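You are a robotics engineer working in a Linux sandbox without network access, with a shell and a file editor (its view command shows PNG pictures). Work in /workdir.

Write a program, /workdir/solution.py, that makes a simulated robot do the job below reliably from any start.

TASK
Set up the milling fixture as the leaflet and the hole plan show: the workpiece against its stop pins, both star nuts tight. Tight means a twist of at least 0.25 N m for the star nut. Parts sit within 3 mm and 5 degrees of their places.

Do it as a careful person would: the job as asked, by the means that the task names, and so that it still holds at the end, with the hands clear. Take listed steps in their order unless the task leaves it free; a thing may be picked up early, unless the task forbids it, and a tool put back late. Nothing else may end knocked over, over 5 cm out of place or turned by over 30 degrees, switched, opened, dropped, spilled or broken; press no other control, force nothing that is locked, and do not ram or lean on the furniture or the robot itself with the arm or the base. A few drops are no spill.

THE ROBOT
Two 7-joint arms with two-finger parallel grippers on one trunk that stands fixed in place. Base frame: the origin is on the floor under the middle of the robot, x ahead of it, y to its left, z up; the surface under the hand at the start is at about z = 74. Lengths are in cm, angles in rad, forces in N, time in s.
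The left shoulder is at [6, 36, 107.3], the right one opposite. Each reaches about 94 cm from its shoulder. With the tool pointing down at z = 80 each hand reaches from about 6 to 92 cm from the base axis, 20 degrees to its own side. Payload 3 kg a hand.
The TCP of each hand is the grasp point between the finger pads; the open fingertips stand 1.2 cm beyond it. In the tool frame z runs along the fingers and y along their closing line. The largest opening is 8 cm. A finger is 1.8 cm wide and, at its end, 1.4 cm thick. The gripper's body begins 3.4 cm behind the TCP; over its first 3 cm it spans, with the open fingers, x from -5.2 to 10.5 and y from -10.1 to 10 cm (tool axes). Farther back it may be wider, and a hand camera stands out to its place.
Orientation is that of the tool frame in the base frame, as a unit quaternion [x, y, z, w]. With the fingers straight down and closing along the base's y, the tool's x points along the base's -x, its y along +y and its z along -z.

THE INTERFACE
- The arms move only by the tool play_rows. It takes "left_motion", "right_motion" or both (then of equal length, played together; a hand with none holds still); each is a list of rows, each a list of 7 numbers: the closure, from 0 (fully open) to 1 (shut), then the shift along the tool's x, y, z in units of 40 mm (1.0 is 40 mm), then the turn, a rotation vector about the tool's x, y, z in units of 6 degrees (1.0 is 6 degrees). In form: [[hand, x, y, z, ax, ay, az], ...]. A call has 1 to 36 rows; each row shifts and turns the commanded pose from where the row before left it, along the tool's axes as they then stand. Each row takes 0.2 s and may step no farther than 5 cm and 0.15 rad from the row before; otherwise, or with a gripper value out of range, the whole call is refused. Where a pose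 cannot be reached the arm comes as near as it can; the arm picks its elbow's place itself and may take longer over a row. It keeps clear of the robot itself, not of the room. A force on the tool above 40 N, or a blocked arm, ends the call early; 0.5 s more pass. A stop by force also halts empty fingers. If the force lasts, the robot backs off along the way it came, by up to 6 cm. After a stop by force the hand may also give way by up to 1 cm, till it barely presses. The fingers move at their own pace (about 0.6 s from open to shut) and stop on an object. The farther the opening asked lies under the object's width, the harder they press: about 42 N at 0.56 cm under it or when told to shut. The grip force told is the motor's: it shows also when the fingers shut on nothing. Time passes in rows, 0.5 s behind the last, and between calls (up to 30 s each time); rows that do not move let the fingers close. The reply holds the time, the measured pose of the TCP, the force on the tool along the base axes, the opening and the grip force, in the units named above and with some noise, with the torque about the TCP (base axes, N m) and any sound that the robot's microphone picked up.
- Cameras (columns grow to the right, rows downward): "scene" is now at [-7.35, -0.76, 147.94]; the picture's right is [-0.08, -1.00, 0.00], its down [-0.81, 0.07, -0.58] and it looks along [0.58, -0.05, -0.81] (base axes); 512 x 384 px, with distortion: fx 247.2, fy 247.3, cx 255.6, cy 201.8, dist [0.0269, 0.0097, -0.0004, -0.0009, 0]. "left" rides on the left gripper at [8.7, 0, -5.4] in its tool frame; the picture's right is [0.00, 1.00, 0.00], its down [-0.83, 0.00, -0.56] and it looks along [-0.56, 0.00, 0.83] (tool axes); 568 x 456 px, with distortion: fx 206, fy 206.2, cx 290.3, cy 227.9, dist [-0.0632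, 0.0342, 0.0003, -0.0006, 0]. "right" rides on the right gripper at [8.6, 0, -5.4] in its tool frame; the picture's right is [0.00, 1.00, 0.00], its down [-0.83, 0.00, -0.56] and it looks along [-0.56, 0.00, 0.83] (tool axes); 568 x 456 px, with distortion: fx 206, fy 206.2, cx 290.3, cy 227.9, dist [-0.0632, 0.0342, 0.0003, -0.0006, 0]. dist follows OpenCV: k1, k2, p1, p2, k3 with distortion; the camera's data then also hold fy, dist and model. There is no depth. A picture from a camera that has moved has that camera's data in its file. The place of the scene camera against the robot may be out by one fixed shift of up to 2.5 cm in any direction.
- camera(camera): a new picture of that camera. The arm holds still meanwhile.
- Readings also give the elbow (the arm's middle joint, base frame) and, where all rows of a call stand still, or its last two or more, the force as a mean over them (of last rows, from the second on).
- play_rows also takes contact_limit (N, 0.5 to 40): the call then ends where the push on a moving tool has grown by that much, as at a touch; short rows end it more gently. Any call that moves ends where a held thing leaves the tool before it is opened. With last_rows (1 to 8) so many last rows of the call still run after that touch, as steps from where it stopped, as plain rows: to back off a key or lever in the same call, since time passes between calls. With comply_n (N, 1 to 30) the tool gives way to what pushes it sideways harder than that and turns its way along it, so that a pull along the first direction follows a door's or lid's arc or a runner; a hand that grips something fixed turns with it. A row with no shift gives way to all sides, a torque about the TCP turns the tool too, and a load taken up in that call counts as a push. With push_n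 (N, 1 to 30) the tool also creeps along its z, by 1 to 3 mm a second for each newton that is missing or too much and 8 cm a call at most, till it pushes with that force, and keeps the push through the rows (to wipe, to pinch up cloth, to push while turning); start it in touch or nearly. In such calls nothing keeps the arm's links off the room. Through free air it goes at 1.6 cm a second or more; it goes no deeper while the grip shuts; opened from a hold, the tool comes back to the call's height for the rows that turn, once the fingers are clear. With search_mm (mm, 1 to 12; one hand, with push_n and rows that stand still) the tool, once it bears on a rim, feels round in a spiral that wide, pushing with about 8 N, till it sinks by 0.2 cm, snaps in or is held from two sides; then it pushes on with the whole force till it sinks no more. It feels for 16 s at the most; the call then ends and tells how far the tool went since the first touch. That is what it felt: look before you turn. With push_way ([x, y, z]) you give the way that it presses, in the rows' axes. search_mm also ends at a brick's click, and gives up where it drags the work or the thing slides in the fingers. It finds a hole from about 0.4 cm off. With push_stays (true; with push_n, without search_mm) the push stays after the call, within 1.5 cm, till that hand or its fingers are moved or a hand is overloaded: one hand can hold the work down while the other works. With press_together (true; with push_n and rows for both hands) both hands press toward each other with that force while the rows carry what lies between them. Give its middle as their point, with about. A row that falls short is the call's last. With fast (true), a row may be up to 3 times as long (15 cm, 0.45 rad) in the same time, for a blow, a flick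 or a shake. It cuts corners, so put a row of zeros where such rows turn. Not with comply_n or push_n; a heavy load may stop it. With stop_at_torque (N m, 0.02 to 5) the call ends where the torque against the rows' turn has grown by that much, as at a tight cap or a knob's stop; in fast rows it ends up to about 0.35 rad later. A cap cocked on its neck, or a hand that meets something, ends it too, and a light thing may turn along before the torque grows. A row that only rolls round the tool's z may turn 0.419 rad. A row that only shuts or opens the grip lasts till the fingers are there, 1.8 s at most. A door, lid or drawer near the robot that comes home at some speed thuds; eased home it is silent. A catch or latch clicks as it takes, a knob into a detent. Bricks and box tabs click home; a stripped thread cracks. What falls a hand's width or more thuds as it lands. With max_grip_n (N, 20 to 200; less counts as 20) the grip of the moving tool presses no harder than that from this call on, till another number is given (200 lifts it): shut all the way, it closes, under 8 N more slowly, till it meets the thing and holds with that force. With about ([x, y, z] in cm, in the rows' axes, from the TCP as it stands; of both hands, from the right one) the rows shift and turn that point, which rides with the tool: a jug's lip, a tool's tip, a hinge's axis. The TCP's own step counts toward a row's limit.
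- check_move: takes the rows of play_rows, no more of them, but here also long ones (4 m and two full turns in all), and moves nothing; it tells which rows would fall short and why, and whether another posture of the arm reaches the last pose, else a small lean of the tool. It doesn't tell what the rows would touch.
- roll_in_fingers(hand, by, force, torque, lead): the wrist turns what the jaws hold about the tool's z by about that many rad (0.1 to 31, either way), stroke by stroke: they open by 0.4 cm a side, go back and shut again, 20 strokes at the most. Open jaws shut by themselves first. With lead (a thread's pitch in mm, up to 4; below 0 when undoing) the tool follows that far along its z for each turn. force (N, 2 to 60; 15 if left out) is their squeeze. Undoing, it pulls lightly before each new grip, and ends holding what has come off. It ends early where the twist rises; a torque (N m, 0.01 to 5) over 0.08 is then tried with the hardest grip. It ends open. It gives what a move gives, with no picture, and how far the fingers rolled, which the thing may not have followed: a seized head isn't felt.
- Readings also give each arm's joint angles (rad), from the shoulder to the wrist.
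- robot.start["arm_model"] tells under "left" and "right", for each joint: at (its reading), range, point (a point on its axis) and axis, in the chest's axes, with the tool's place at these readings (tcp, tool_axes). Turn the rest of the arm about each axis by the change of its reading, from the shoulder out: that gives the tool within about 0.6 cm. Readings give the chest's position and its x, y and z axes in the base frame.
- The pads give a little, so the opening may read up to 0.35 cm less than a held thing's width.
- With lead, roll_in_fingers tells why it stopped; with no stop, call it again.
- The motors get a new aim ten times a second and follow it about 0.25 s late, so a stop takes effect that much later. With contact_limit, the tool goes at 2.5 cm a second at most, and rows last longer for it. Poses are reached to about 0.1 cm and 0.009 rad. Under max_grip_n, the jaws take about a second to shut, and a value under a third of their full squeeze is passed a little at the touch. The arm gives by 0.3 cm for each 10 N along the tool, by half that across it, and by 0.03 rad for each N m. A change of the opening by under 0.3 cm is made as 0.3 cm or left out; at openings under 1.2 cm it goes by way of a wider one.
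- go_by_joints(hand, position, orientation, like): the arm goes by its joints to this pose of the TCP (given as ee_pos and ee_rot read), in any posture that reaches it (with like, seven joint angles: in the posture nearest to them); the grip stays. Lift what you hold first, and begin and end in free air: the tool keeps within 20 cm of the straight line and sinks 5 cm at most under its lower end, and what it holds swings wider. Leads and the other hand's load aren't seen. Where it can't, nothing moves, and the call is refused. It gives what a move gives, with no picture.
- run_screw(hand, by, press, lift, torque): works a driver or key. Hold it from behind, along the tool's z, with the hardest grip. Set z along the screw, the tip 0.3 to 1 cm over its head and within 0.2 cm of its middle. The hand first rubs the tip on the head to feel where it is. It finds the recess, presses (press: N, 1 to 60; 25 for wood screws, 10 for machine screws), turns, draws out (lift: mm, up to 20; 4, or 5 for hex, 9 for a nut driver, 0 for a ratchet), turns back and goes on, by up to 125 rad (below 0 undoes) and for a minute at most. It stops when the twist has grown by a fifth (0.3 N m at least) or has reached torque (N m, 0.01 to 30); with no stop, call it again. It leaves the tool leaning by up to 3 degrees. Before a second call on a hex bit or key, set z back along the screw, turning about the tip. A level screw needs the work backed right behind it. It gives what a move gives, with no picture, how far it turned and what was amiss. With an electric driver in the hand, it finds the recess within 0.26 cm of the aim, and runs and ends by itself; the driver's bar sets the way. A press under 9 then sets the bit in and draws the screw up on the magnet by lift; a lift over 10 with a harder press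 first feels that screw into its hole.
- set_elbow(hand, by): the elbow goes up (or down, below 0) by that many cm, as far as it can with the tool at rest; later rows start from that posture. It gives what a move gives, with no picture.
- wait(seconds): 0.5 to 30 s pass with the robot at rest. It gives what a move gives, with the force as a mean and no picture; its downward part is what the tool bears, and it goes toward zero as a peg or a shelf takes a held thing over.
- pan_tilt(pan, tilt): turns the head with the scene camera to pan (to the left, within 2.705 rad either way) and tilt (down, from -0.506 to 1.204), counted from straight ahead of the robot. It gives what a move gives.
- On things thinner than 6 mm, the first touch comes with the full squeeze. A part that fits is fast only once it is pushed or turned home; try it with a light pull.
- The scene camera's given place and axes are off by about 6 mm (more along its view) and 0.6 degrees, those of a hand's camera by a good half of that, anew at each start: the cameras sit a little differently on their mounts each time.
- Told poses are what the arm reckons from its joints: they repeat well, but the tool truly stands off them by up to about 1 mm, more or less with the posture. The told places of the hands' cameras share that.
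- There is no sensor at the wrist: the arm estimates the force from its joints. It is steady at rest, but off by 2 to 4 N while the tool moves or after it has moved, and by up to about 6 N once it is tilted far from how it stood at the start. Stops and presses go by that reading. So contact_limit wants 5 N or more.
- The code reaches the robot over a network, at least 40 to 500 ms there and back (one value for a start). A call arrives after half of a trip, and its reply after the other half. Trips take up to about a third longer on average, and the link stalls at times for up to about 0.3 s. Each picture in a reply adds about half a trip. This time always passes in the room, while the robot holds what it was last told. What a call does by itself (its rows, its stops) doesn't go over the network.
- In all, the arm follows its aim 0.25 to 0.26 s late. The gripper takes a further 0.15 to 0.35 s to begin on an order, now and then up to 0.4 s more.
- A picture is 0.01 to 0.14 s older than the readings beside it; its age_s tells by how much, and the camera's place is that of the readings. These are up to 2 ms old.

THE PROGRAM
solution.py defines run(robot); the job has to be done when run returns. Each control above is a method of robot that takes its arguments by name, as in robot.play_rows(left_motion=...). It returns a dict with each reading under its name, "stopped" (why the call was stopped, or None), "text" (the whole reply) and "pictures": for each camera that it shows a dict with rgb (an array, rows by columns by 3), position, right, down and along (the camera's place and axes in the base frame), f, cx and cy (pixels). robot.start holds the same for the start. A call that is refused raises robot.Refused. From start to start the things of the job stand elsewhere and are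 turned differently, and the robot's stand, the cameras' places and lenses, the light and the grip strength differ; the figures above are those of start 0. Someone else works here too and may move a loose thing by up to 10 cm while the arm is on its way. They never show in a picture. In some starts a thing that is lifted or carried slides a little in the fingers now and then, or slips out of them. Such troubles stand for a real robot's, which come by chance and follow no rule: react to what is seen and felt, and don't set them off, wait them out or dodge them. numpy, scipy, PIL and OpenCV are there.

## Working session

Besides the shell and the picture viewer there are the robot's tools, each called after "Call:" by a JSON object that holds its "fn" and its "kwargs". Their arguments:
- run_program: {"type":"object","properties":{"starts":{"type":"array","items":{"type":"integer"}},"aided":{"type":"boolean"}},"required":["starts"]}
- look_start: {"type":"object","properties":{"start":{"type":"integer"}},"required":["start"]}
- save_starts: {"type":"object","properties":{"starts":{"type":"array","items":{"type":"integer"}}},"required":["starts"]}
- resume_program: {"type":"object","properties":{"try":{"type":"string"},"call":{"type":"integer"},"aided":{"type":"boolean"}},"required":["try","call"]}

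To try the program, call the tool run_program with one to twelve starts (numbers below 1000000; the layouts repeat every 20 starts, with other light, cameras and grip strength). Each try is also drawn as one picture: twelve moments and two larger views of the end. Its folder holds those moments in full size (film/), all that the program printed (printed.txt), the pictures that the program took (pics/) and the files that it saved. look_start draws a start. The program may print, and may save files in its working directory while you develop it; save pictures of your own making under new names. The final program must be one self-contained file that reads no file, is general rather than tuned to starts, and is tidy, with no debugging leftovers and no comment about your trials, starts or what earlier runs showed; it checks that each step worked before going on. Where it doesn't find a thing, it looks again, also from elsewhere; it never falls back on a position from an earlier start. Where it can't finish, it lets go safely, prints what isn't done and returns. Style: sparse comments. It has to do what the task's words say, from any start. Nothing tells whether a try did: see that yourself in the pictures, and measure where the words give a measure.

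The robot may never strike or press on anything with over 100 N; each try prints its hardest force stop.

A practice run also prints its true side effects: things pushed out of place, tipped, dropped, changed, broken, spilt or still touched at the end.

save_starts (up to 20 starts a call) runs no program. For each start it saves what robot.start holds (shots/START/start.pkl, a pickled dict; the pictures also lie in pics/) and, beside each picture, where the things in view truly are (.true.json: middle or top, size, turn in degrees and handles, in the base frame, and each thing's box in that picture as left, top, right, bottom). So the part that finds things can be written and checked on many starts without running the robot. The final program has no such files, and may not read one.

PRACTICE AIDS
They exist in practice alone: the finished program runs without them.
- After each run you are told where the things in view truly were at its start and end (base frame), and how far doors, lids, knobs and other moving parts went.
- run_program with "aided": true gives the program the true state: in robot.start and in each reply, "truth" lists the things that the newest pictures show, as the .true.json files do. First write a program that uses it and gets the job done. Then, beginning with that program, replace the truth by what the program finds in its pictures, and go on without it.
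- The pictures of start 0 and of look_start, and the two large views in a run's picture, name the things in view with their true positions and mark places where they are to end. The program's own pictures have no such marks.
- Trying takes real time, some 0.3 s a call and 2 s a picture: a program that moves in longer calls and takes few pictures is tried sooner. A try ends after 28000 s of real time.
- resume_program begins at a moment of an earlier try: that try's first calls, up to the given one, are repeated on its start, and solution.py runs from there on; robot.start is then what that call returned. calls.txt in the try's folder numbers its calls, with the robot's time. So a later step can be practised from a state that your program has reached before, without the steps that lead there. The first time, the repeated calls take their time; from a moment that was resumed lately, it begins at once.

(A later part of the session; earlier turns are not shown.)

```bash
cd /workdir && ls && wc -l src/*.py && cat src/a_geom.py src/b_view.py src/c_parts.py
```

```text
__pycache__
build.sh
dev
lg
lv
pics
runs
shots
solution.py
src
start0
v
why
  100 src/a_geom.py
  169 src/b_view.py
  230 src/c_parts.py
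   74 src/c_search.py
  192 src/d_bench.py
  233 src/e_arm.py
  127 src/f_plan.py
  460 src/g_job.py
 1585 total
import contextlib
import itertools
import math

import cv2
import numpy as np
from scipy import ndimage
from scipy.optimize import least_squares
from scipy.sparse import csgraph
from scipy.spatial import cKDTree
from scipy.spatial.transform import Rotation

DOWN = np.diag([-1.0, 1.0, -1.0])
SIDE, UP = np.eye(3)[1:]
TIP = 1.2

TABLE = 74.0
PITCH = 3.0
HOLE_R = 0.52
PLATE_HALF = np.array([15.0, 9.0])
PLATE_THICK = 2.2
STAND_THICK = 2.0
SHANK = 1.5
STUDS = ("C2", "C8")
STUD_TOP = 6.0
GRID = np.array([[(c - 4) * PITCH, (r - 2) * PITCH, 0.0] for r in range(5) for c in range(9)])


class Trouble(Exception):
    """A step went wrong and has to be taken up again."""


class Stuck(Trouble):
    """An arm did not reach the end of its way."""


def rot(v):
    return cv2.Rodrigues(np.array(v, float))[0]


def rotvec(R):
    return Rotation.from_matrix(R).as_rotvec()


def rz(a):
    return rot([0, 0, a])


def ry(a):
    return rot([0, a, 0])


def norm(v):
    return np.linalg.norm(v, axis=-1)


def unit(v):
    return v / np.maximum(norm(v), 1e-9)[..., None]


def wrap(a, period=2 * math.pi):
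    return (a + period / 2) % period - period / 2


def swing(a, b):
    """Rotation vector of the shortest turn from direction a to direction b."""
    axis = np.cross(a, b)
    return unit(axis) * math.atan2(norm(axis), a @ b)


def heading(R):
    return math.atan2(R[1, 0], R[0, 0])


def tool_frame(yaw, lean=0.0):
    """Fingers down; a positive lean lifts the camera's side."""
    return rz(yaw) @ ry(lean) @ DOWN


def sample(img, uv):
    """Bilinear samples of a picture at points of any shape."""
    flat = np.asarray(uv, np.float32).reshape(-1, 2)
    grid = np.vstack([flat, np.zeros((256 - len(flat) % 256, 2), np.float32)]).reshape(-1, 256, 2)
    out = cv2.remap(img, grid, None, cv2.INTER_LINEAR, borderMode=cv2.BORDER_REPLICATE)
    return out.reshape(-1, *img.shape[2:])[:len(flat)].reshape(uv.shape[:-1] + img.shape[2:])


def lattice(low, high, step, z=0.0):
    x, y = np.meshgrid(np.arange(low[0], high[0], step), np.arange(low[1], high[1], step), indexing="ij")
    return np.stack([x, y, np.full_like(x, z)], -1)


def patches(mask):
    """The few largest connected patches of a mask, the largest first."""
    labels = ndimage.label(ndimage.binary_opening(np.pad(mask, 2, "edge"), iterations=2)[2:-2, 2:-2])[0]
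    return [labels == k + 1 for k in np.argsort(-np.bincount(labels.ravel())[1:])[:4]]


def corners(low, high):
    return np.array([[x, y, z] for x in (low[0], high[0]) for y in (low[1], high[1]) for z in (low[2], high[2])])


# Brightness, red against green and blue against green, as logarithms relative to the table's wood: (low, high).
COLOURS = {
    "wood": ((-0.9, 0.5), (-0.14, 0.14), (-0.18, 0.12)),
    "black": ((-4.0, -0.55), (-0.45, 0.0), (0.05, 0.65)),
    "silver": ((-0.35, 2.0), (-0.42, -0.06), (0.18, 0.55)),
    "gold": ((-0.9, 0.5), (-0.15, 0.2), (-1.2, -0.26)),
    "red": ((-1.5, 0.3), (0.5, 1.6), (0.08, 0.6)),
    "orange": ((-1.3, 0.3), (0.26, 1.1), (-1.0, -0.02)),
    "green": ((-1.5, 0.3), (-1.8, -0.36), (-0.6, 0.12)),
    "blue": ((-1.5, 0.3), (-1.2, -0.45), (0.62, 1.6)),
}
GLARE = 252.0
TONES = np.array([[1 / 3, 1, 0], [1 / 3, -1, -1], [1 / 3, 0, 1]], np.float32)


class View:
    """One picture with its camera; mount is the correction of the told camera pose."""

    def __init__(self, pic, mount=np.zeros(6)):
        self.rgb = cv2.GaussianBlur(np.asarray(pic["rgb"], np.float32) + 8, (0, 0), 0.6)
        self.told_p = np.array(pic["position"], float)
        self.told_R = Rotation.from_matrix(np.array([pic["right"], pic["down"], pic["along"]], float).T).as_matrix()
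        self.focal = np.array([pic["f"], pic.get("fy", pic["f"])])
        self.centre = np.array([pic["cx"], pic["cy"]])
        self.dist = np.array(pic.get("dist", np.zeros(5)), float)
        self.clear = np.zeros(self.rgb.shape[:2], np.uint8)
        self.clear[4:-4, 4:-4] = 255
        self.wood = np.zeros(3)
        self.set_mount(mount)

    def set_mount(self, mount):
        self.p = self.told_p + self.told_R @ mount[:3]
        self.R = self.told_R @ rot(mount[3:6])

    def project(self, P):
        q = (P - self.p) @ self.R
        z = np.maximum(q[..., 2], 0.3)
        x, y = q[..., 0] / z, q[..., 1] / z
        r = np.minimum(x * x + y * y, 9.0)
        k1, k2, p1, p2, k3 = self.dist
        g = 1 + r * (k1 + r * (k2 + r * k3))
        u = x * g + 2 * p1 * x * y + p2 * (r + 2 * x * x)
        v = y * g + 2 * p2 * x * y + p1 * (r + 2 * y * y)
        return np.stack([u, v], -1) * self.focal + self.centre

    def sees(self, uv):
        return sample(self.clear, uv) == 255

    def scale(self, P):
        """Pixels for each cm at a point."""
        return self.focal[0] / max((P - self.p) @ self.R[:, 2], 3.0)

    def mask_hand(self, p, R, width):
        """Blanks out the camera's own gripper."""
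        w = width / 2
        pad = corners((-0.9, w + 0.1, -0.5), (0.9, w + 1.5, TIP - 0.15))
        finger = np.vstack([corners((-0.9, w + 0.1, -0.5), (0.9, w + 1.6, -0.5)), corners((-1.1, w + 0.3, -3.4), (1.1, w + 2.7, -2.3))])
        for block in (pad, pad * [1, -1, 1], finger, finger * [1, -1, 1]):
            cv2.fillConvexPoly(self.clear, cv2.convexHull(self.project(p + block @ R.T).round().astype(np.int32)), 0)
        self.clear[int(self.project(p + R @ [2.1, 0, -3.2])[1]):] = 0

    def tone(self, uv):
        return np.log(sample(self.rgb, uv)) @ TONES

    def match(self, uv, colour):
        """How well these pixels match a colour, from 0 to 1."""
        rgb, (low, high) = sample(self.rgb, uv), np.transpose(COLOURS[colour])
        tone, glare = np.log(rgb) @ TONES - self.wood, (rgb[..., 2] > GLARE) & (rgb[..., 0] > 0.6 * GLARE)
        return np.where(glare, colour == "silver", np.clip((np.minimum(tone - low, high - tone) * [4, 10, 10]).min(-1) + 0.7, 0, 1))


def wood_tone(views, middle, yaw):
    """The median tone of the table round the plate."""
    spots = lattice(-PLATE_HALF - 9, PLATE_HALF + 9, 1.0, -PLATE_THICK)
    spots = middle + spots[(np.abs(spots[..., :2]) > PLATE_HALF + 3).any(-1)] @ rz(yaw).T
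    return np.median(np.vstack([v.tone(uv)[v.sees(uv)] for v in views for uv in [v.project(spots)]]), axis=0)


def find_grid(view, z, least=30):
    """Rough middle and turn of the hole grid."""
    spots = lattice((20, -45), (95, 45), 1 / 6, z)
    uv = view.project(spots)
    grey = sample(np.log(view.rgb).mean(-1), uv)
    dark = cv2.morphologyEx(grey, cv2.MORPH_CLOSE, cv2.getStructuringElement(cv2.MORPH_ELLIPSE, (11, 11))) - grey
    dark = cv2.GaussianBlur(dark, (0, 0), 1.5) * view.sees(uv)
    pts = spots[(dark == ndimage.maximum_filter(dark, 9)) & (dark > 0.2)][:, :2]
    if len(pts) < least:
        return None
    best = (least - 1, None, None)
    for i, j in cKDTree(pts).query_pairs(1.1 * PITCH):
        d = pts[j] - pts[i]
        q = (pts - pts[i]) @ rz(wrap(math.atan2(d[1], d[0]), math.pi / 2))[:2, :2] / PITCH
        k = np.round(q)
        A = np.c_[k, np.ones(len(k))]
        on = (np.abs(q - k).max(1) < 0.2) & (np.abs(k).max(1) <= 2)
        if norm(d) < 0.9 * PITCH or on.sum() < 12:
            continue
        for _ in range(3):
            M = np.linalg.lstsq(A[on], pts[on], rcond=None)[0]
            on = (norm(A @ M - pts) < 0.45) & (np.abs(k).max(1) <= 8)
        votes = np.zeros((17, 17))
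        votes[k[on, 0].astype(int) + 8, k[on, 1].astype(int) + 8] = 1
        for shape, along in (((5, 9), 1), ((9, 5), 0)):
            total = ndimage.uniform_filter(votes, shape, mode="constant") * len(GRID)
            a, b = np.unravel_index(total.argmax(), total.shape)
            if total[a, b] > best[0] + 0.5:
                best = (total[a, b], np.array([a - 8, b - 8, 1]) @ M, math.atan2(M[along, 1], M[along, 0]))
    if best[1] is None:
        return None
    middle, yaw = np.append(best[1], z), best[2]
    stripe = np.array([[u, -8.35, 0] for u in range(-12, 13, 2)])
    blue = [np.median(view.tone(view.project(middle + stripe @ rz(a).T))[:, 2]) for a in (yaw, yaw + math.pi)]
    return middle, wrap(yaw + math.pi * (blue[1] < blue[0]))


def agreed(grids, least):
    """The most central of these finds of the grid, if there are enough."""
    found = [grid for grid in grids if grid]
    if len(found) >= least:
        return min(found, key=lambda a: sum(norm(a[0] - b[0]) + 5 * abs(wrap(a[1] - b[1])) for b in found))


def hole_centres(view, middle, R, reach):
    """Indices and pixels of the holes whose rims are clean circles."""
    a = np.linspace(0, 2 * math.pi, 32, endpoint=False)
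    spokes = np.stack([np.cos(a), np.sin(a), 0 * a], -1)
    A = np.c_[spokes[:, :2], np.ones(len(a))]
    grey, centre = view.rgb.mean(-1), GRID.copy()
    for span in (reach, 0.25, 0.2):
        r = np.linspace(max(HOLE_R - span, 0.05), HOLE_R + span, 31)
        uv = view.project(middle + (centre[:, None, None] + spokes[None, :, None] * r[:, None]) @ R.T)
        profile = sample(grey, uv)
        rise = np.maximum(np.diff(profile, axis=-1), 0) ** 2 + 1e-6
        edge = (rise * (r[1:] + r[:-1]) / 2).sum(-1) / rise.sum(-1)
        fit = edge @ np.linalg.pinv(A).T
        centre[:, :2] += fit[:, :2]
    step = np.log(profile[..., -3:].mean(-1) / profile[..., :3].mean(-1))
    good = ((edge - fit @ A.T).std(1) < 0.035) & (step.min(1) > 0.15) & (np.abs(fit[:, 2] - HOLE_R) < 0.1) & view.sees(uv).all((1, 2))
    return np.flatnonzero(good), view.project(middle + centre[good] @ R.T)


def calibrate(views, z):
    """Bundle adjustment on the holes: the camera's mount, and the plate's middle and turn."""
    def misfit(x):
        for view in views:
            view.set_mount(x[:6])
        errors = [(v.project(x[6:9] + GRID[k] @ rz(x[9]).T) - uv).ravel() for v, (k, uv) in zip(views, holes)]
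        return np.concatenate(errors + [x[:6] / [2, 2, 2, 0.03, 0.03, 0.03]])

    for view in views:
        view.set_mount(np.zeros(6))
    grids = [find_grid(view, z) for view in views]
    if not agreed(grids, 3):
        return None
    middle, yaw = agreed(grids, 3)
    holes = []
    for view, grid in zip(views, grids):
        own, turn = grid or (middle, yaw)
        holes.append(hole_centres(view, middle + wrap(own - middle, PITCH), rz(yaw + wrap(turn - yaw, math.pi / 2)), 0.4))
    x = np.r_[np.zeros(6), middle, yaw]
    for _ in range(3):
        x = least_squares(misfit, x, loss="soft_l1", f_scale=0.5).x
        errors = misfit(x)
        holes = [hole_centres(view, x[6:9], rz(x[9]), 0.3) for view in views]
    if sum(len(k) > 12 for k, _ in holes) < 3 or np.median(np.abs(errors)) > 0.5 or norm(x[:3]) > 2.0:
        return None
    return x[:6], x[6:9], x[9]


FAINT = 0.4  # weight of edges on bare steel, which mirrors its surroundings

# Spread allowed in a fit, along and about three axes.
FREE = (0.5, 0.5, 0.3, 0.15, 0.15, 0.2)
FLAT = (0.5, 0.5, 0.03, 0.002, 0.002, 0.2)
NEARLY = (0.15, 0.15, 0.15, 0.05, 0.05, 0.05)
GRIPPED = (0.3, 0.05, 0.1, 0.01, 0.04, 0.01)


def ring(r, lobes=0.0):
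    a = np.linspace(0, 2 * math.pi, 36 if lobes else 12 + 4 * round(3 * r), endpoint=False)
    return (r + lobes * np.cos(6 * a))[:, None] * np.c_[np.cos(a), np.sin(a)]


def mirrored(half, step):
    """Evenly spaced points round a polygon, given its corners on one side of the x axis."""
    points = np.array(half + [(x, -y) for x, y in half[::-1]] + half[:1], float)
    run = np.r_[0, np.cumsum(norm(np.diff(points, axis=0)))]
    s = np.linspace(0, run[-1], round(run[-1] / step), endpoint=False)
    return np.c_[np.interp(s, run, points[:, 0]), np.interp(s, run, points[:, 1])]


def lifted(xy, z):
    return np.c_[xy, np.full(len(xy), z)]


def outward(outline):
    along = unit(np.roll(outline, -1, 0) - np.roll(outline, 1, 0))
    return lifted(along[:, ::-1] * [1, -1], 0.0)


class Shape:
    """A stack of prisms (outline, bottom, top, colour) about z, with bores (radius, x, height, facing) and a ball.

    It looks the same after a turn by period (0 for round shapes); flat is the bearing of the side that it can lie on.
    """

    def __init__(self, name, prisms, bores=(), ball=None, bevel=0.0, period=0.0, flat=0.0):
        self.name, self.prisms, self.ball, self.period, self.flat = name, prisms, ball, period, flat
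        self.height = sum(ball) if ball else prisms[-1][2]
        outline, self.grip_low, self.grip_high, self.colour = max(prisms, key=lambda q: norm(q[0]).max())
        self.radius, self.width = norm(outline).max(), np.ptp(outline[:, 1])
        self.centre = UP * (self.grip_low + self.grip_high) / 2
        rims, skin = [], []
        for outline, z0, z1, colour in prisms:
            side = outward(outline)
            inner = np.vstack([outline[::2] - 0.22 * side[::2, :2], 0.6 * outline[1::3]])
            inner = [p for p in inner if all(norm(p - [x, 0]) > r + 0.15 for r, x, _, _ in bores)]
            for z, way in ((z0, -1), (z1, 1)):
                rims.append(np.c_[lifted(outline, z), side, lifted(0 * outline, way), side, np.full(len(side), 1.0 if colour else FAINT)])
                skin += [(*p, z, 0, 0, way, colour) for p in inner]
            skin += [(*p, z0 + (z1 - z0) * s, *n, colour) for s in (0.25, 0.75) for p, n in zip(outline[::2], side[::2])]
        for r, x, z, way in bores:
            face = lifted(0 * ring(r), way)
            rims.append(np.c_[lifted(ring(r) + [x, 0], z), face, face, outward(ring(r)), np.full(len(face), 0.7)])
        rims = np.vstack(rims)
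        rims = rims[~self.contains(rims[:, :3] + 0.05 * rims[:, 6:9], -0.05)]
        self.rim, self.rim_side, self.rim_face, across = np.hsplit(rims[:, :-1], 4)
        self.rim_weight = rims[:, -1]
        self.rim_along = np.cross(UP, across)
        self.rim_bevel = bevel * (self.rim_face[:, 2:] > self.rim_side[:, 2:])
        self.skin, self.skin_out = np.hsplit(np.array([q[:6] for q in skin]), 2)
        self.skin_colour = np.array([q[6] for q in skin])
        self.cloud = np.vstack([self.rim, self.skin, UP * self.height])

    def contains(self, P, margin=0.04):
        a, r, z = np.arctan2(P[..., 1], P[..., 0]), np.hypot(P[..., 0], P[..., 1]), P[..., 2]
        inside = norm(P - UP * self.ball[0]) < self.ball[1] - margin if self.ball else np.zeros(r.shape, bool)
        for outline, z0, z1, _ in self.prisms:
            reach = np.interp(a, np.arctan2(outline[:, 1], outline[:, 0]), norm(outline), period=2 * math.pi)
            inside |= (z > z0 + 0.01) & (z < z1 - 0.01) & (r < reach - margin)
        return inside

    def shows(self, P, eye):
        steps = np.array([0.2, 0.5, 0.9, 1.4, 2.0, 2.8, 4.0])[:, None, None]
        return ~self.contains(P + steps * unit(eye - P)).any(0)

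    def edges(self, eye):
        """Points, directions and weights of the edges seen from eye."""
        side, face = (((eye - self.rim) * n).sum(1) for n in (self.rim_side, self.rim_face))
        rim = self.rim - self.rim_bevel * np.where((side + face > 0)[:, None], self.rim_face, self.rim_side)
        rows = [np.c_[rim, self.rim_along, self.rim_weight * np.where(side * face < 0, 1.0, 0.6)][(side > 0) | (face > 0)]]
        for outline, z0, z1, colour in self.prisms:
            facing = ((eye[:2] - outline) * outward(outline)[:, :2]).sum(1)
            for i in np.flatnonzero(facing * np.roll(facing, 1) < 0):
                xy = outline[i if abs(facing[i]) < abs(facing[i - 1]) else i - 1]
                rows += [[*xy, z, *UP, 1.0 if colour else FAINT] for z in np.arange(z0 + 0.2, z1 - 0.1, 0.3)]
        if self.ball:
            toward = unit(eye - UP * self.ball[0])
            spokes = lifted(ring(1.0), 0.0) @ rot(swing(UP, toward)).T
            rows.append(np.c_[UP * self.ball[0] + self.ball[1] * spokes, np.cross(toward, spokes), np.full(len(spokes), FAINT)])
        rows = np.vstack(rows)
        rows = rows[self.shows(rows[:, :3], eye)]
        return rows[:, :3], rows[:, 3:6], rows[:, 6]


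def pin(name, r, top, colour, *more, **options):
    return Shape(name, [(ring(0.46), 0.0, SHANK, ""), (ring(r), SHANK, top, colour), *more], bevel=0.12, **options)


PAD = pin("rest pad", 0.88, 2.7, "black")
STOP = pin("stop pin", 1.04, 3.9, "silver")
HEEL = pin("heel post", 1.08, 4.5, "gold")
SETTER = pin("tool setter", 1.35, 4.8, "orange", (ring(0.9), 4.8, 5.4, "silver"))
BALL = pin("datum ball", 1.0, 2.7, "green", (ring(0.35), 2.7, 3.5, ""), ball=(4.2, 0.75))
WASHER = Shape("washer", [(ring(1.28), 0.0, 0.8, "silver")], [(0.53, 0, 0.8, 1), (0.53, 0, 0.0, -1)], bevel=0.07)
NUT = Shape("star nut", [(ring(1.02), 0.0, 0.9, "gold"), (ring(1.78, 0.24), 0.9, 2.2, "red")], [(0.53, 0, 2.2, 1), (0.45, 0, 0.0, -1)],
            period=math.pi / 3, flat=math.pi / 6)
CLAMP = Shape("strap clamp", [(mirrored([(4.2, 1.4), (-2.1, 1.4), (-3.6, 0.65)], 0.45), 0.0, 1.2, "black")],
              [(0.53, 0, 1.2, 1), (0.53, 0, 0.0, -1)], period=2 * math.pi, flat=math.pi / 2)
WORK = Shape("workpiece", [(mirrored([(7.9, 2.8), (-7.9, 2.8)], 0.7), 0.0, 1.8, "silver"),
                           (mirrored([(4.7, 2.4), (4.3, 2.8), (-4.3, 2.8), (-4.7, 2.4)], 0.7), 1.8, 3.4, "silver")],
             [(1.6, 0, 3.4, 1), (0.45, 3.4, 3.4, 1), (0.45, -3.4, 3.4, 1)], period=math.pi)
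PINS = (PAD, STOP, HEEL, SETTER, BALL)


class Part:
    """A shape at a pose; what lies under floor is hidden."""

    def __init__(self, shape, p, R, floor=0.0):
        self.shape, self.p, self.R, self.floor = shape, np.array(p, float), R, floor
        self.sharp, self.score, self.resting, self.views = 0.0, 0.0, False, []

    def moved(self, by=0.0, turn=np.eye(3)):
        """A copy, shifted and turned about its centre."""
        return Part(self.shape, self.centre + by - turn @ self.R @ self.shape.centre, turn @ self.R, self.floor)

    def out_of(self, p, R):
        """The part in the room, if its pose is given in this frame."""
        return Part(self.shape, p + R @ self.p, R @ self.R)

    def within(self, p, R):
        return Part(self.shape, (self.p - p) @ R, R.T @ self.R)

    @property
    def centre(self):
        return self.p + self.R @ self.shape.centre

    @property
    def cloud(self):
        return self.p + self.shape.cloud @ self.R.T

    @property
    def core(self):
        return self.centre + 0.7 * (self.cloud - self.centre)

    @property
    def tilt(self):
        return math.acos(np.clip(self.R[2, 2], -1, 1))

    def edges(self, view):
        """Edge points in the room, their pixels, their normals in the picture and their weights."""
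        points, along, weight = self.shape.edges((view.p - self.p) @ self.R)
        P = self.p + points @ self.R.T
        uv = view.project(P)
        run = view.project(P + 0.05 * along @ self.R.T) - uv
        keep = view.sees(uv) & (P[:, 2] > self.floor - 0.1)
        weight = weight * np.minimum(norm(run) * norm(P - view.p) / (0.05 * view.focal[0]), 1)
        return P[keep], uv[keep], unit(run[keep])[:, ::-1] * [1, -1], weight[keep]

    def face(self, eye):
        """Points of the skin whose colour can be told from eye, and their colours."""
        shape, eye = self.shape, (eye - self.p) @ self.R
        facing = (unit(eye - shape.skin) * shape.skin_out).sum(1) > 0.3
        mirror = (shape.skin_colour == "silver") & (shape.skin_out @ self.R[2] < 0.5)
        keep = facing & ~mirror & (shape.skin_colour != "") & shape.shows(shape.skin, eye)
        return self.p + shape.skin[keep] @ self.R.T, shape.skin_colour[keep]

    def measure(self, view, reach):
        """Offsets of the picture's edges from the part's, their strength, and their change with the pose."""
        P, uv, normal, weight = self.edges(view)
        scale = view.scale(self.centre)
        s = np.linspace(-1, 1, 21) * max(reach * scale, 1.5)
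        line = uv[:, None] + s[:, None] * normal[:, None]
        a, b = sample(view.rgb, line + 0.7 * normal[:, None]), sample(view.rgb, line - 0.7 * normal[:, None])
        slope = norm(a - b)
        crest = (slope[:, 1:-1] >= slope[:, :-2]) & (slope[:, 1:-1] >= slope[:, 2:])
        rows, k = np.arange(len(P)), 1 + (slope[:, 1:-1] * crest * np.exp(-(s[1:-1] / s[-1]) ** 2)).argmax(1)
        before, peak, after = slope[rows, k - 1], slope[rows, k], slope[rows, k + 1]
        offset = s[k] + (s[1] - s[0]) * np.clip((after - before) / np.maximum(4 * peak - 2 * before - 2 * after, 1e-3), -1, 1)
        strength = np.clip(norm(np.log(a[rows, k] / b[rows, k])) / 0.15 - 0.3, 0, 1) * crest.any(1)
        if reach <= 0.2:
            gap = (uv + offset[:, None] * normal)[:, None] - uv
            nearer = np.abs((gap * normal).sum(-1)) < np.abs(offset)[:, None] - 0.5
            strength[(nearer & (norm(gap) < 0.25 * scale) & (np.abs(normal @ normal.T) > 0.85)).any(1)] = 0
        J = np.stack([((view.project(P + 0.01 * e) - uv) * normal).sum(1) / 0.01 for e in np.eye(3)], 1)
        slack = 0.4 + 0.035 * scale
        return offset / slack, strength, weight, np.hstack([J, np.cross(P - self.centre, J)]) / slack

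    def fit(self, views, freedom, axes=np.eye(3), reach=0.35):
        """Draws the part onto its edges; freedom is the spread allowed along and about the axes."""
        basis = np.kron(np.eye(2), axes) * freedom
        moved = np.zeros(6)
        for span, soft in ((reach, 3.0), (0.7 * reach, 2.0), (0.2, 1.2), (0.15, 0.8), (0.15, 0.8)):
            offset, strength, weight, J = (np.concatenate(q) for q in zip(*(self.measure(view, span) for view in views)))
            J, step = J @ basis, np.zeros(6)
            for _ in range(3):
                w = 0.5 * strength * weight / (1 + ((offset - J @ step) / soft) ** 2)
                step = np.linalg.solve((J.T * w) @ J + np.eye(6), (J.T * w) @ offset - moved)
            moved += step
            shift, turn = np.split(basis @ step, 2)
            centre, self.R = self.centre + shift, rot(turn) @ self.R
            self.p = centre - self.R @ self.shape.centre
        (self.sharp, self.score), self.views = self.judge(views), views
        return self

    def judge(self, views):
        """How well the part matches the pictures where it is, from 0 to 1: by its edges, and by edges and colour."""
        edge = weights = match = count = 0.0
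        for view in views:
            offset, strength, weight, _ = self.measure(view, 0.15)
            edge, weights = edge + (strength * np.exp(-offset ** 2 / 2)) @ weight, weights + weight.sum()
            P, colours = self.face(view.p)
            uv = view.project(P)
            seen = view.sees(uv)
            match += sum(view.match(uv[seen & (colours == c)], c).sum() for c in set(colours))
            count += seen.sum()
        return edge / (weights + 3) * np.array([1, match / (count + 1)])

    def shown_in(self, views):
        """The nearest few views that have the part well in the picture."""
        good = [v for v in views if v.sees(v.project(self.centre)) and unit(self.centre - v.p) @ v.R[:, 2] > 0.55]
        return sorted(good, key=lambda v: norm(self.centre - v.p))[:5]

    def overlaps(self, other):
        if norm(self.centre - other.centre) > 12:
            return False
        return any(a.shape.contains((b.core - a.p) @ a.R).mean() > 0.15 for a, b in ((self, other), (other, self)))
```

```bash
cd /workdir && cat src/c_search.py src/d_bench.py
```

```text
CELL = 0.25
FAIR, SURE = 0.27, 0.42
SHARP = 0.33
STANDING, LYING, UPENDED = 0.0, math.pi / 2, math.pi


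class Overhead:
    """The pictures laid onto level planes of a region: colour shares and edge directions."""

    def __init__(self, views, low, high):
        self.views, self.low, self.high, self.layers = views, np.array(low, float), np.array(high, float), {}

    def layer(self, z, colour):
        key = round(z / 0.3), colour
        if key not in self.layers:
            spots = lattice(self.low, self.high, CELL, key[0] * 0.3)
            total, weights = np.zeros(spots.shape[:2] + (4,), np.float32), np.zeros(spots.shape[:2] + (1,), np.float32)
            for view in self.views:
                near = np.abs(spots[:, 0, 0] - view.p[0]) < 40, np.abs(spots[0, :, 1] - view.p[1]) < 40
                if min(n.sum() for n in near) < 3:
                    continue
                part = np.ix_(*near)
                uv = view.project(spots[part])
                weight = (view.sees(uv) * unit(view.p - spots[part])[..., 2] ** 4)[..., None]
                gx, gy = np.gradient(np.log(sample(view.rgb, uv)), axis=(0, 1))
                xx, yy, xy = (gx * gx).sum(-1), (gy * gy).sum(-1), (gx * gy).sum(-1)
                edges = np.stack([xx, yy, xy], -1) / (xx + yy + 0.01)[..., None]
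                total[part] += weight * np.dstack([view.match(uv, colour), edges])
                weights[part] += weight
            self.layers[key] = total / (weights + 0.02), weights[..., 0]
        return self.layers[key]

    def candidates(self, shape, tilt, floor, allowed, count):
        """The likeliest places of a shape that rests at this tilt on this level."""
        period = shape.period if tilt in (STANDING, UPENDED) else 2 * math.pi
        turns = np.linspace(0, period, max(1, round(period * max(shape.radius, 1.6) / 0.5)), endpoint=False)
        scores, parts = [], []
        for turn in turns:
            part = Part(shape, np.zeros(3), rz(turn) @ ry(tilt) @ rz(shape.flat))
            part.p = -part.centre * [1, 1, 0] + UP * (floor - part.cloud[:, 2].min())
            eye = part.centre + [0.01, 0.02, 300]
            face, colours = part.face(eye)
            face = face[colours == shape.colour]
            z = np.median(face[:, 2]) if tilt in (STANDING, UPENDED) else part.centre[2]
            points, along, _ = shape.edges((eye - part.p) @ part.R)
            points, along = part.p + points @ part.R.T, along @ part.R.T
            level = (np.abs(points[:, 2] - z) < 0.75) & (np.abs(along[:, 2]) < 0.7)
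            nx, ny = unit(along[level, 1::-1] * [1, -1]).T
            layer = self.layer(z, shape.colour)[0]
            edge = sum(correlate(layer[..., i + 1], points[level], w) for i, w in enumerate((nx * nx, ny * ny, 2 * nx * ny)))
            scores.append(edge * correlate(layer[..., 0], face, np.ones(len(face))))
            parts.append(part)
        best, turn = np.max(scores, 0), np.argmax(scores, 0)
        peaks = np.argwhere((best == ndimage.maximum_filter(best, 7)) & (best > 0.1))
        peaks = [k for k in sorted(peaks, key=lambda k: -best[tuple(k)]) if allowed(self.low + k * CELL)]
        return [Part(shape, parts[turn[i, j]].p + [*(self.low + [i * CELL, j * CELL]), 0], parts[turn[i, j]].R, floor) for i, j in peaks[:count]]


def correlate(layer, points, weights):
    """Mean of a layer over a weighted pattern of points, for each cell as the pattern's origin."""
    cells = np.round(points[:, :2] / CELL).astype(int)
    half = np.abs(cells).max()
    kernel = np.zeros((2 * half + 1, 2 * half + 1), np.float32)
    np.add.at(kernel, tuple((cells + half).T), weights / len(points))
    return cv2.filter2D(np.ascontiguousarray(layer), -1, kernel, borderType=cv2.BORDER_CONSTANT)


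def tilts(shape):
    """The tilts at which a shape can rest."""
    if shape is WORK:
        return (STANDING,)
    return (STANDING, LYING) + (UPENDED,) * (shape not in (BALL, CLAMP, WASHER)) + (LYING / 2,) * (shape is NUT)


class Bench:
    """What is known of the table: the plate, the pin stand, the boards behind and the parts."""

    def __init__(self, middle, yaw):
        self.middle, self.R = middle, rz(yaw)
        self.table = middle[2] - PLATE_THICK
        self.low, self.high = np.array([middle[0] - 30, -80.0]), np.array([middle[0] + 32, 68.0])
        self.blocks = [(middle, self.R, PLATE_HALF)]
        self.top, self.walls = np.ones(lattice(self.low, self.high, CELL).shape[:2], bool), np.zeros((0, 3))
        self.loose, self.placed, self.plate_checked = [], [], False

    def hole(self, name, height=0.0):
        return self.middle + self.R @ GRID["ABCDE".index(name[0]) * 9 + int(name[1]) - 1] + UP * height

    def over(self, P, block, margin=0.0):
        top, R, half = block
        return (np.abs((P[..., :2] - top[:2]) @ R[:2, :2]) < half + margin).all(-1)

    def support(self, P, inset=0.2):
        return np.max([np.where(self.over(P, block, -inset), block[0][2], self.table) for block in self.blocks], 0)

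    def cells(self, P):
        return tuple(np.clip((P[..., :2] - self.low) / CELL, 0, np.array(self.top.shape) - 1).astype(int).T)

    def obstacles(self, but=None):
        """Points on everything that stands above the table."""
        clouds = [top + lattice(-half, half + 0.01, 0.5).reshape(-1, 3) @ R.T for top, R, half in self.blocks]
        clouds += [self.hole(name, z) + lifted(ring(0.4)[::2], 0.0) for name in STUDS for z in np.arange(0, STUD_TOP + 0.1, 1)]
        return np.vstack(clouds + [part.cloud for part in self.loose + self.placed if part is not but])

    def skyline(self):
        """A function that gives the height of what stands within 2 cm of each of some points."""
        points, heights = self.obstacles(), np.full(self.top.shape, self.table + 2.6, np.float32)
        np.maximum.at(heights, self.cells(points), points[:, 2])
        heights = cv2.dilate(heights, cv2.getStructuringElement(cv2.MORPH_ELLIPSE, (17, 17)))
        return lambda P: heights[self.cells(P)]

    def drift(self, view):
        """Where this picture shows the plate, against where it is taken to be."""
        k, uv = hole_centres(view, self.middle, self.R, 0.3)
        if len(k) < 3 and not self.plate_checked:
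            raise Trouble("the plate's holes are not seen in their places")
        if len(k) < 4:
            return np.zeros(3)
        holes = self.middle + GRID[k] @ self.R.T
        return least_squares(lambda d: np.r_[(view.project(holes + d) - uv).ravel(), d * [2, 2, 6]], np.zeros(3), loss="cauchy", f_scale=0.7).x

    def shows_plate(self, views):
        return sum(len(hole_centres(view, self.middle, self.R, 0.2)[0]) for view in views) > 4 * len(views)

    def follow_plate(self, views):
        """Takes the plate, and what is set up on it, to where these pictures show it."""
        grid = agreed([find_grid(view, self.middle[2], 18) for view in views], 2)
        if grid and not self.shows_plate(views):
            self.placed = [part.within(self.middle, self.R).out_of(grid[0], rz(grid[1])) for part in self.placed]
            self.middle, self.R = grid[0], rz(grid[1])
            self.blocks[0] = (self.middle, self.R, PLATE_HALF)

    def map_room(self, views):
        """Finds the table's free top, the pin stand and what stands behind."""
        overhead, spots = Overhead(views, self.low, self.high), lattice(self.low, self.high, CELL, self.table)
        (wood, weights), white = overhead.layer(self.table, "wood"), overhead.layer(self.table, "silver")[0][..., 0]
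        blue = overhead.layer(self.table + STAND_THICK, "blue")[0][..., 0] > 0.5
        self.blocks = self.blocks[:1]
        for patch in patches(blue & (spots[..., 0] < self.middle[0] + 12)):
            middle, size, angle = cv2.minAreaRect(spots[patch][:, :2].astype(np.float32))
            if 4 < min(size) < 14 and 10 < max(size) < 30:
                self.blocks.append((np.array([*middle, self.table + STAND_THICK]), rz(math.radians(angle)), np.array(size) / 2))
                break
        other = ~patches((wood[..., 0] > 0.35) | np.any([self.over(spots, block, 1.5) for block in self.blocks], 0))[0]
        outside = ndimage.maximum_filter(ndimage.minimum_filter(other, 33), 33)
        self.top = ~ndimage.binary_dilation(outside, iterations=8, mask=other)
        back, walls = spots[:, 0, 0] > self.middle[0] + 5, [np.zeros((0, 3))]
        for j in range(0, spots.shape[1], 3):
            behind = np.flatnonzero(back & ~self.top[:, j] & (weights[:, j] > 0))
            if len(behind) and self.top[behind[0] - 1, j]:
                leaning = white[behind[0]:behind[0] + 12, j].mean() > 0.4
                walls.append(spots[behind[0], j] + np.outer(np.arange(27 if leaning else 33), [0.55 * leaning, 0, 1]))
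        self.walls = np.vstack(walls)

    def settle(self, part, views):
        """Fits a part freely, then as resting on its support if the pictures agree."""
        views = part.shown_in(views)
        if not views:
            return part.moved()
        free = part.moved().fit(views, FREE)
        axis, square = free.R[:, 2], round(free.tilt / LYING) * LYING
        level = swing(axis, UP * math.cos(square) + unit(axis * [1, 1, 0]) * math.sin(square))
        rest = free.moved(turn=rot(level * (norm(level) < 0.2)))
        base = self.support(rest.centre)
        drops = np.array([base, base - SHANK] if base > self.table and part.shape in PINS else [base]) - rest.cloud[:, 2].min()
        drop = drops[np.abs(drops).argmin()]
        if -0.5 < drop < 1.0:
            rest = rest.moved(UP * drop)
            rest.floor, rest.resting = base, True
            if rest.fit(views, FLAT, reach=0.25).score > 0.87 * free.score:
                return rest
        return free

    def possible(self, part):
        """Nothing reaches into its support but a pin's shank in a hole."""
        depth = (self.support(part.cloud, 0.6) - part.cloud[:, 2]).max()
        off_hole = self.over(part.p, self.blocks[0]) and norm(self.middle + GRID @ self.R.T - [*part.p[:2], self.middle[2]]).min() > 0.3
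        return depth < 0.35 or (part.shape in PINS and part.tilt < 0.3 and depth < SHANK + 0.35 and not off_hole and self.support(part.p) > self.table)

    def hidden(self, part, eye):
        """The share of a part that other parts hide from eye."""
        rays = part.core + unit(eye - part.core) * np.arange(0.5, 9, 0.5)[:, None, None]
        hits = [other.shape.contains((rays - other.p) @ other.R).any(0) for other in self.loose + self.placed if other is not part]
        return np.any(hits, 0).mean()

    def track(self, part, views):
        """The part as these fresh views show it, or None if it is no longer there."""
        views = [view for view in views if self.hidden(part, view.p) < 0.25]
        if not views:
            return part
        again = part.moved().fit(views, FLAT) if part.resting else part.moved().fit(part.views[:3] + views, FREE)
        again.resting = part.resting
        if again.judge(views[-1:])[0] > SHARP and norm(again.centre - part.centre) < 0.6:
            return again

    def search(self, views, wanted, low, high, levels):
        """Parts of the wanted shapes in a region, at rest in any way on these levels."""
        overhead, found = Overhead(views, np.maximum(low, self.low), np.minimum(high, self.high)), []
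        for shape, count in wanted.items():
            for level, tilt in levels(shape):
                def allowed(xy):
                    taken = any(norm(xy - part.centre[:2]) < 0.7 for part in self.placed if part.shape is shape)
                    return self.top[self.cells(xy)] and not taken and level > self.support(xy) - SHANK - 0.3

                for guess in overhead.candidates(shape, tilt, level, allowed, count + 2):
                    part = self.settle(guess, views)
                    if part.score > FAIR and norm(part.centre - guess.centre) < 1.2 and self.possible(part):
                        found.append(part)
        return found

    def missing(self, shape, wanted):
        return sum(part.shape is shape and part.score > SURE for part in self.loose) < wanted[shape]

    def update(self, views, wanted, low, high, astray=None, known=()):
        """Renews the loose parts in a region; a shape that is astray or missing is also looked for on top of things."""
        def usual(shape):
            return [(self.table, tilt) for tilt in tilts(shape)] + [(self.table + 0.6, STANDING)] * (shape in PINS)

        def raised(shape):
            return [(self.middle[2] + z, tilt) for z in (-1.0, -0.1, 1.2, 3.0, 4.4) for tilt in tilts(shape)]

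        def merge():
            self.loose = []
            for part in sorted(found, key=lambda q: -q.score * q.shape.radius ** 0.2):
                if sum(q.shape is part.shape for q in self.loose) < wanted.get(part.shape, 0) and not any(map(part.overlaps, self.loose + self.placed)):
                    self.loose.append(part)

        found = [part for part in self.loose if len(part.shown_in(views)) < 2 or (part.p[:2] < low + 2).any() or (part.p[:2] > high - 2).any()]
        found += [*known, *self.search(views, wanted, low, high, usual)]
        merge()
        doubtful = {shape: count + 2 for shape, count in wanted.items() if shape is astray or self.missing(shape, wanted)}
        for top, _, half in self.blocks:
            near = np.maximum(low, top[:2] - norm(half)), np.minimum(high, top[:2] + norm(half))
            if (near[1] - near[0] > 4).all():
                found += self.search(views, doubtful, *near, raised)
        merge()

    def free_spots(self, count):
        """Open places on the table, best those between the arms."""
        inland = ndimage.distance_transform_edt(self.top)[::8, ::8] * CELL
        spots = lattice(self.low, self.high, CELL, self.table)[::8, ::8][inland > 4]
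        room = cKDTree(np.vstack([self.obstacles(), self.walls])[:, :2]).query(spots[:, :2])[0]
        merit = np.minimum(room, 6.5) - 0.06 * norm(spots[:, :2] - [42, 0])
        chosen = []
        for spot in spots[np.argsort(-merit)]:
            if len(chosen) < count and all(norm(spot - other) > 5 for other in chosen):
                chosen.append(spot)
        return chosen

    def way_out(self, part, passable):
        """Shifts that lead a part along its support into the open; passable tells where the hand can follow."""
        shifts = np.array(sorted(lattice((-21, -21), (22, 22), 1.5).reshape(-1, 3), key=norm))
        points, places = self.obstacles(part), part.centre + shifts
        points = points[points[:, 2] > part.cloud[:, 2].min() + 0.3]
        gaps = cKDTree(points[:, :2]).query((part.cloud + shifts[:, None])[..., :2])[0].min(1)
        inland = ndimage.distance_transform_edt(self.top)[self.cells(places)] * CELL
        keep = [k for k in np.flatnonzero((gaps >= min(gaps[0], 0.4)) & (inland >= min(inland[0], 3))) if k == 0 or passable(shifts[k])]
        tree = cKDTree(shifts[keep])
        far, before = csgraph.dijkstra(tree.sparse_distance_matrix(tree, 2.2), indices=0, return_predecessors=True)
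        worth = np.minimum(gaps[keep], 3.0) + 0.4 * np.minimum(inland[keep], 12.0) - 0.08 * far - 5 * (far < 2.5)
        k, way = worth.argmax(), []
        while k > 0:
            k, way = before[k], [shifts[keep[k]]] + way
        return way
```

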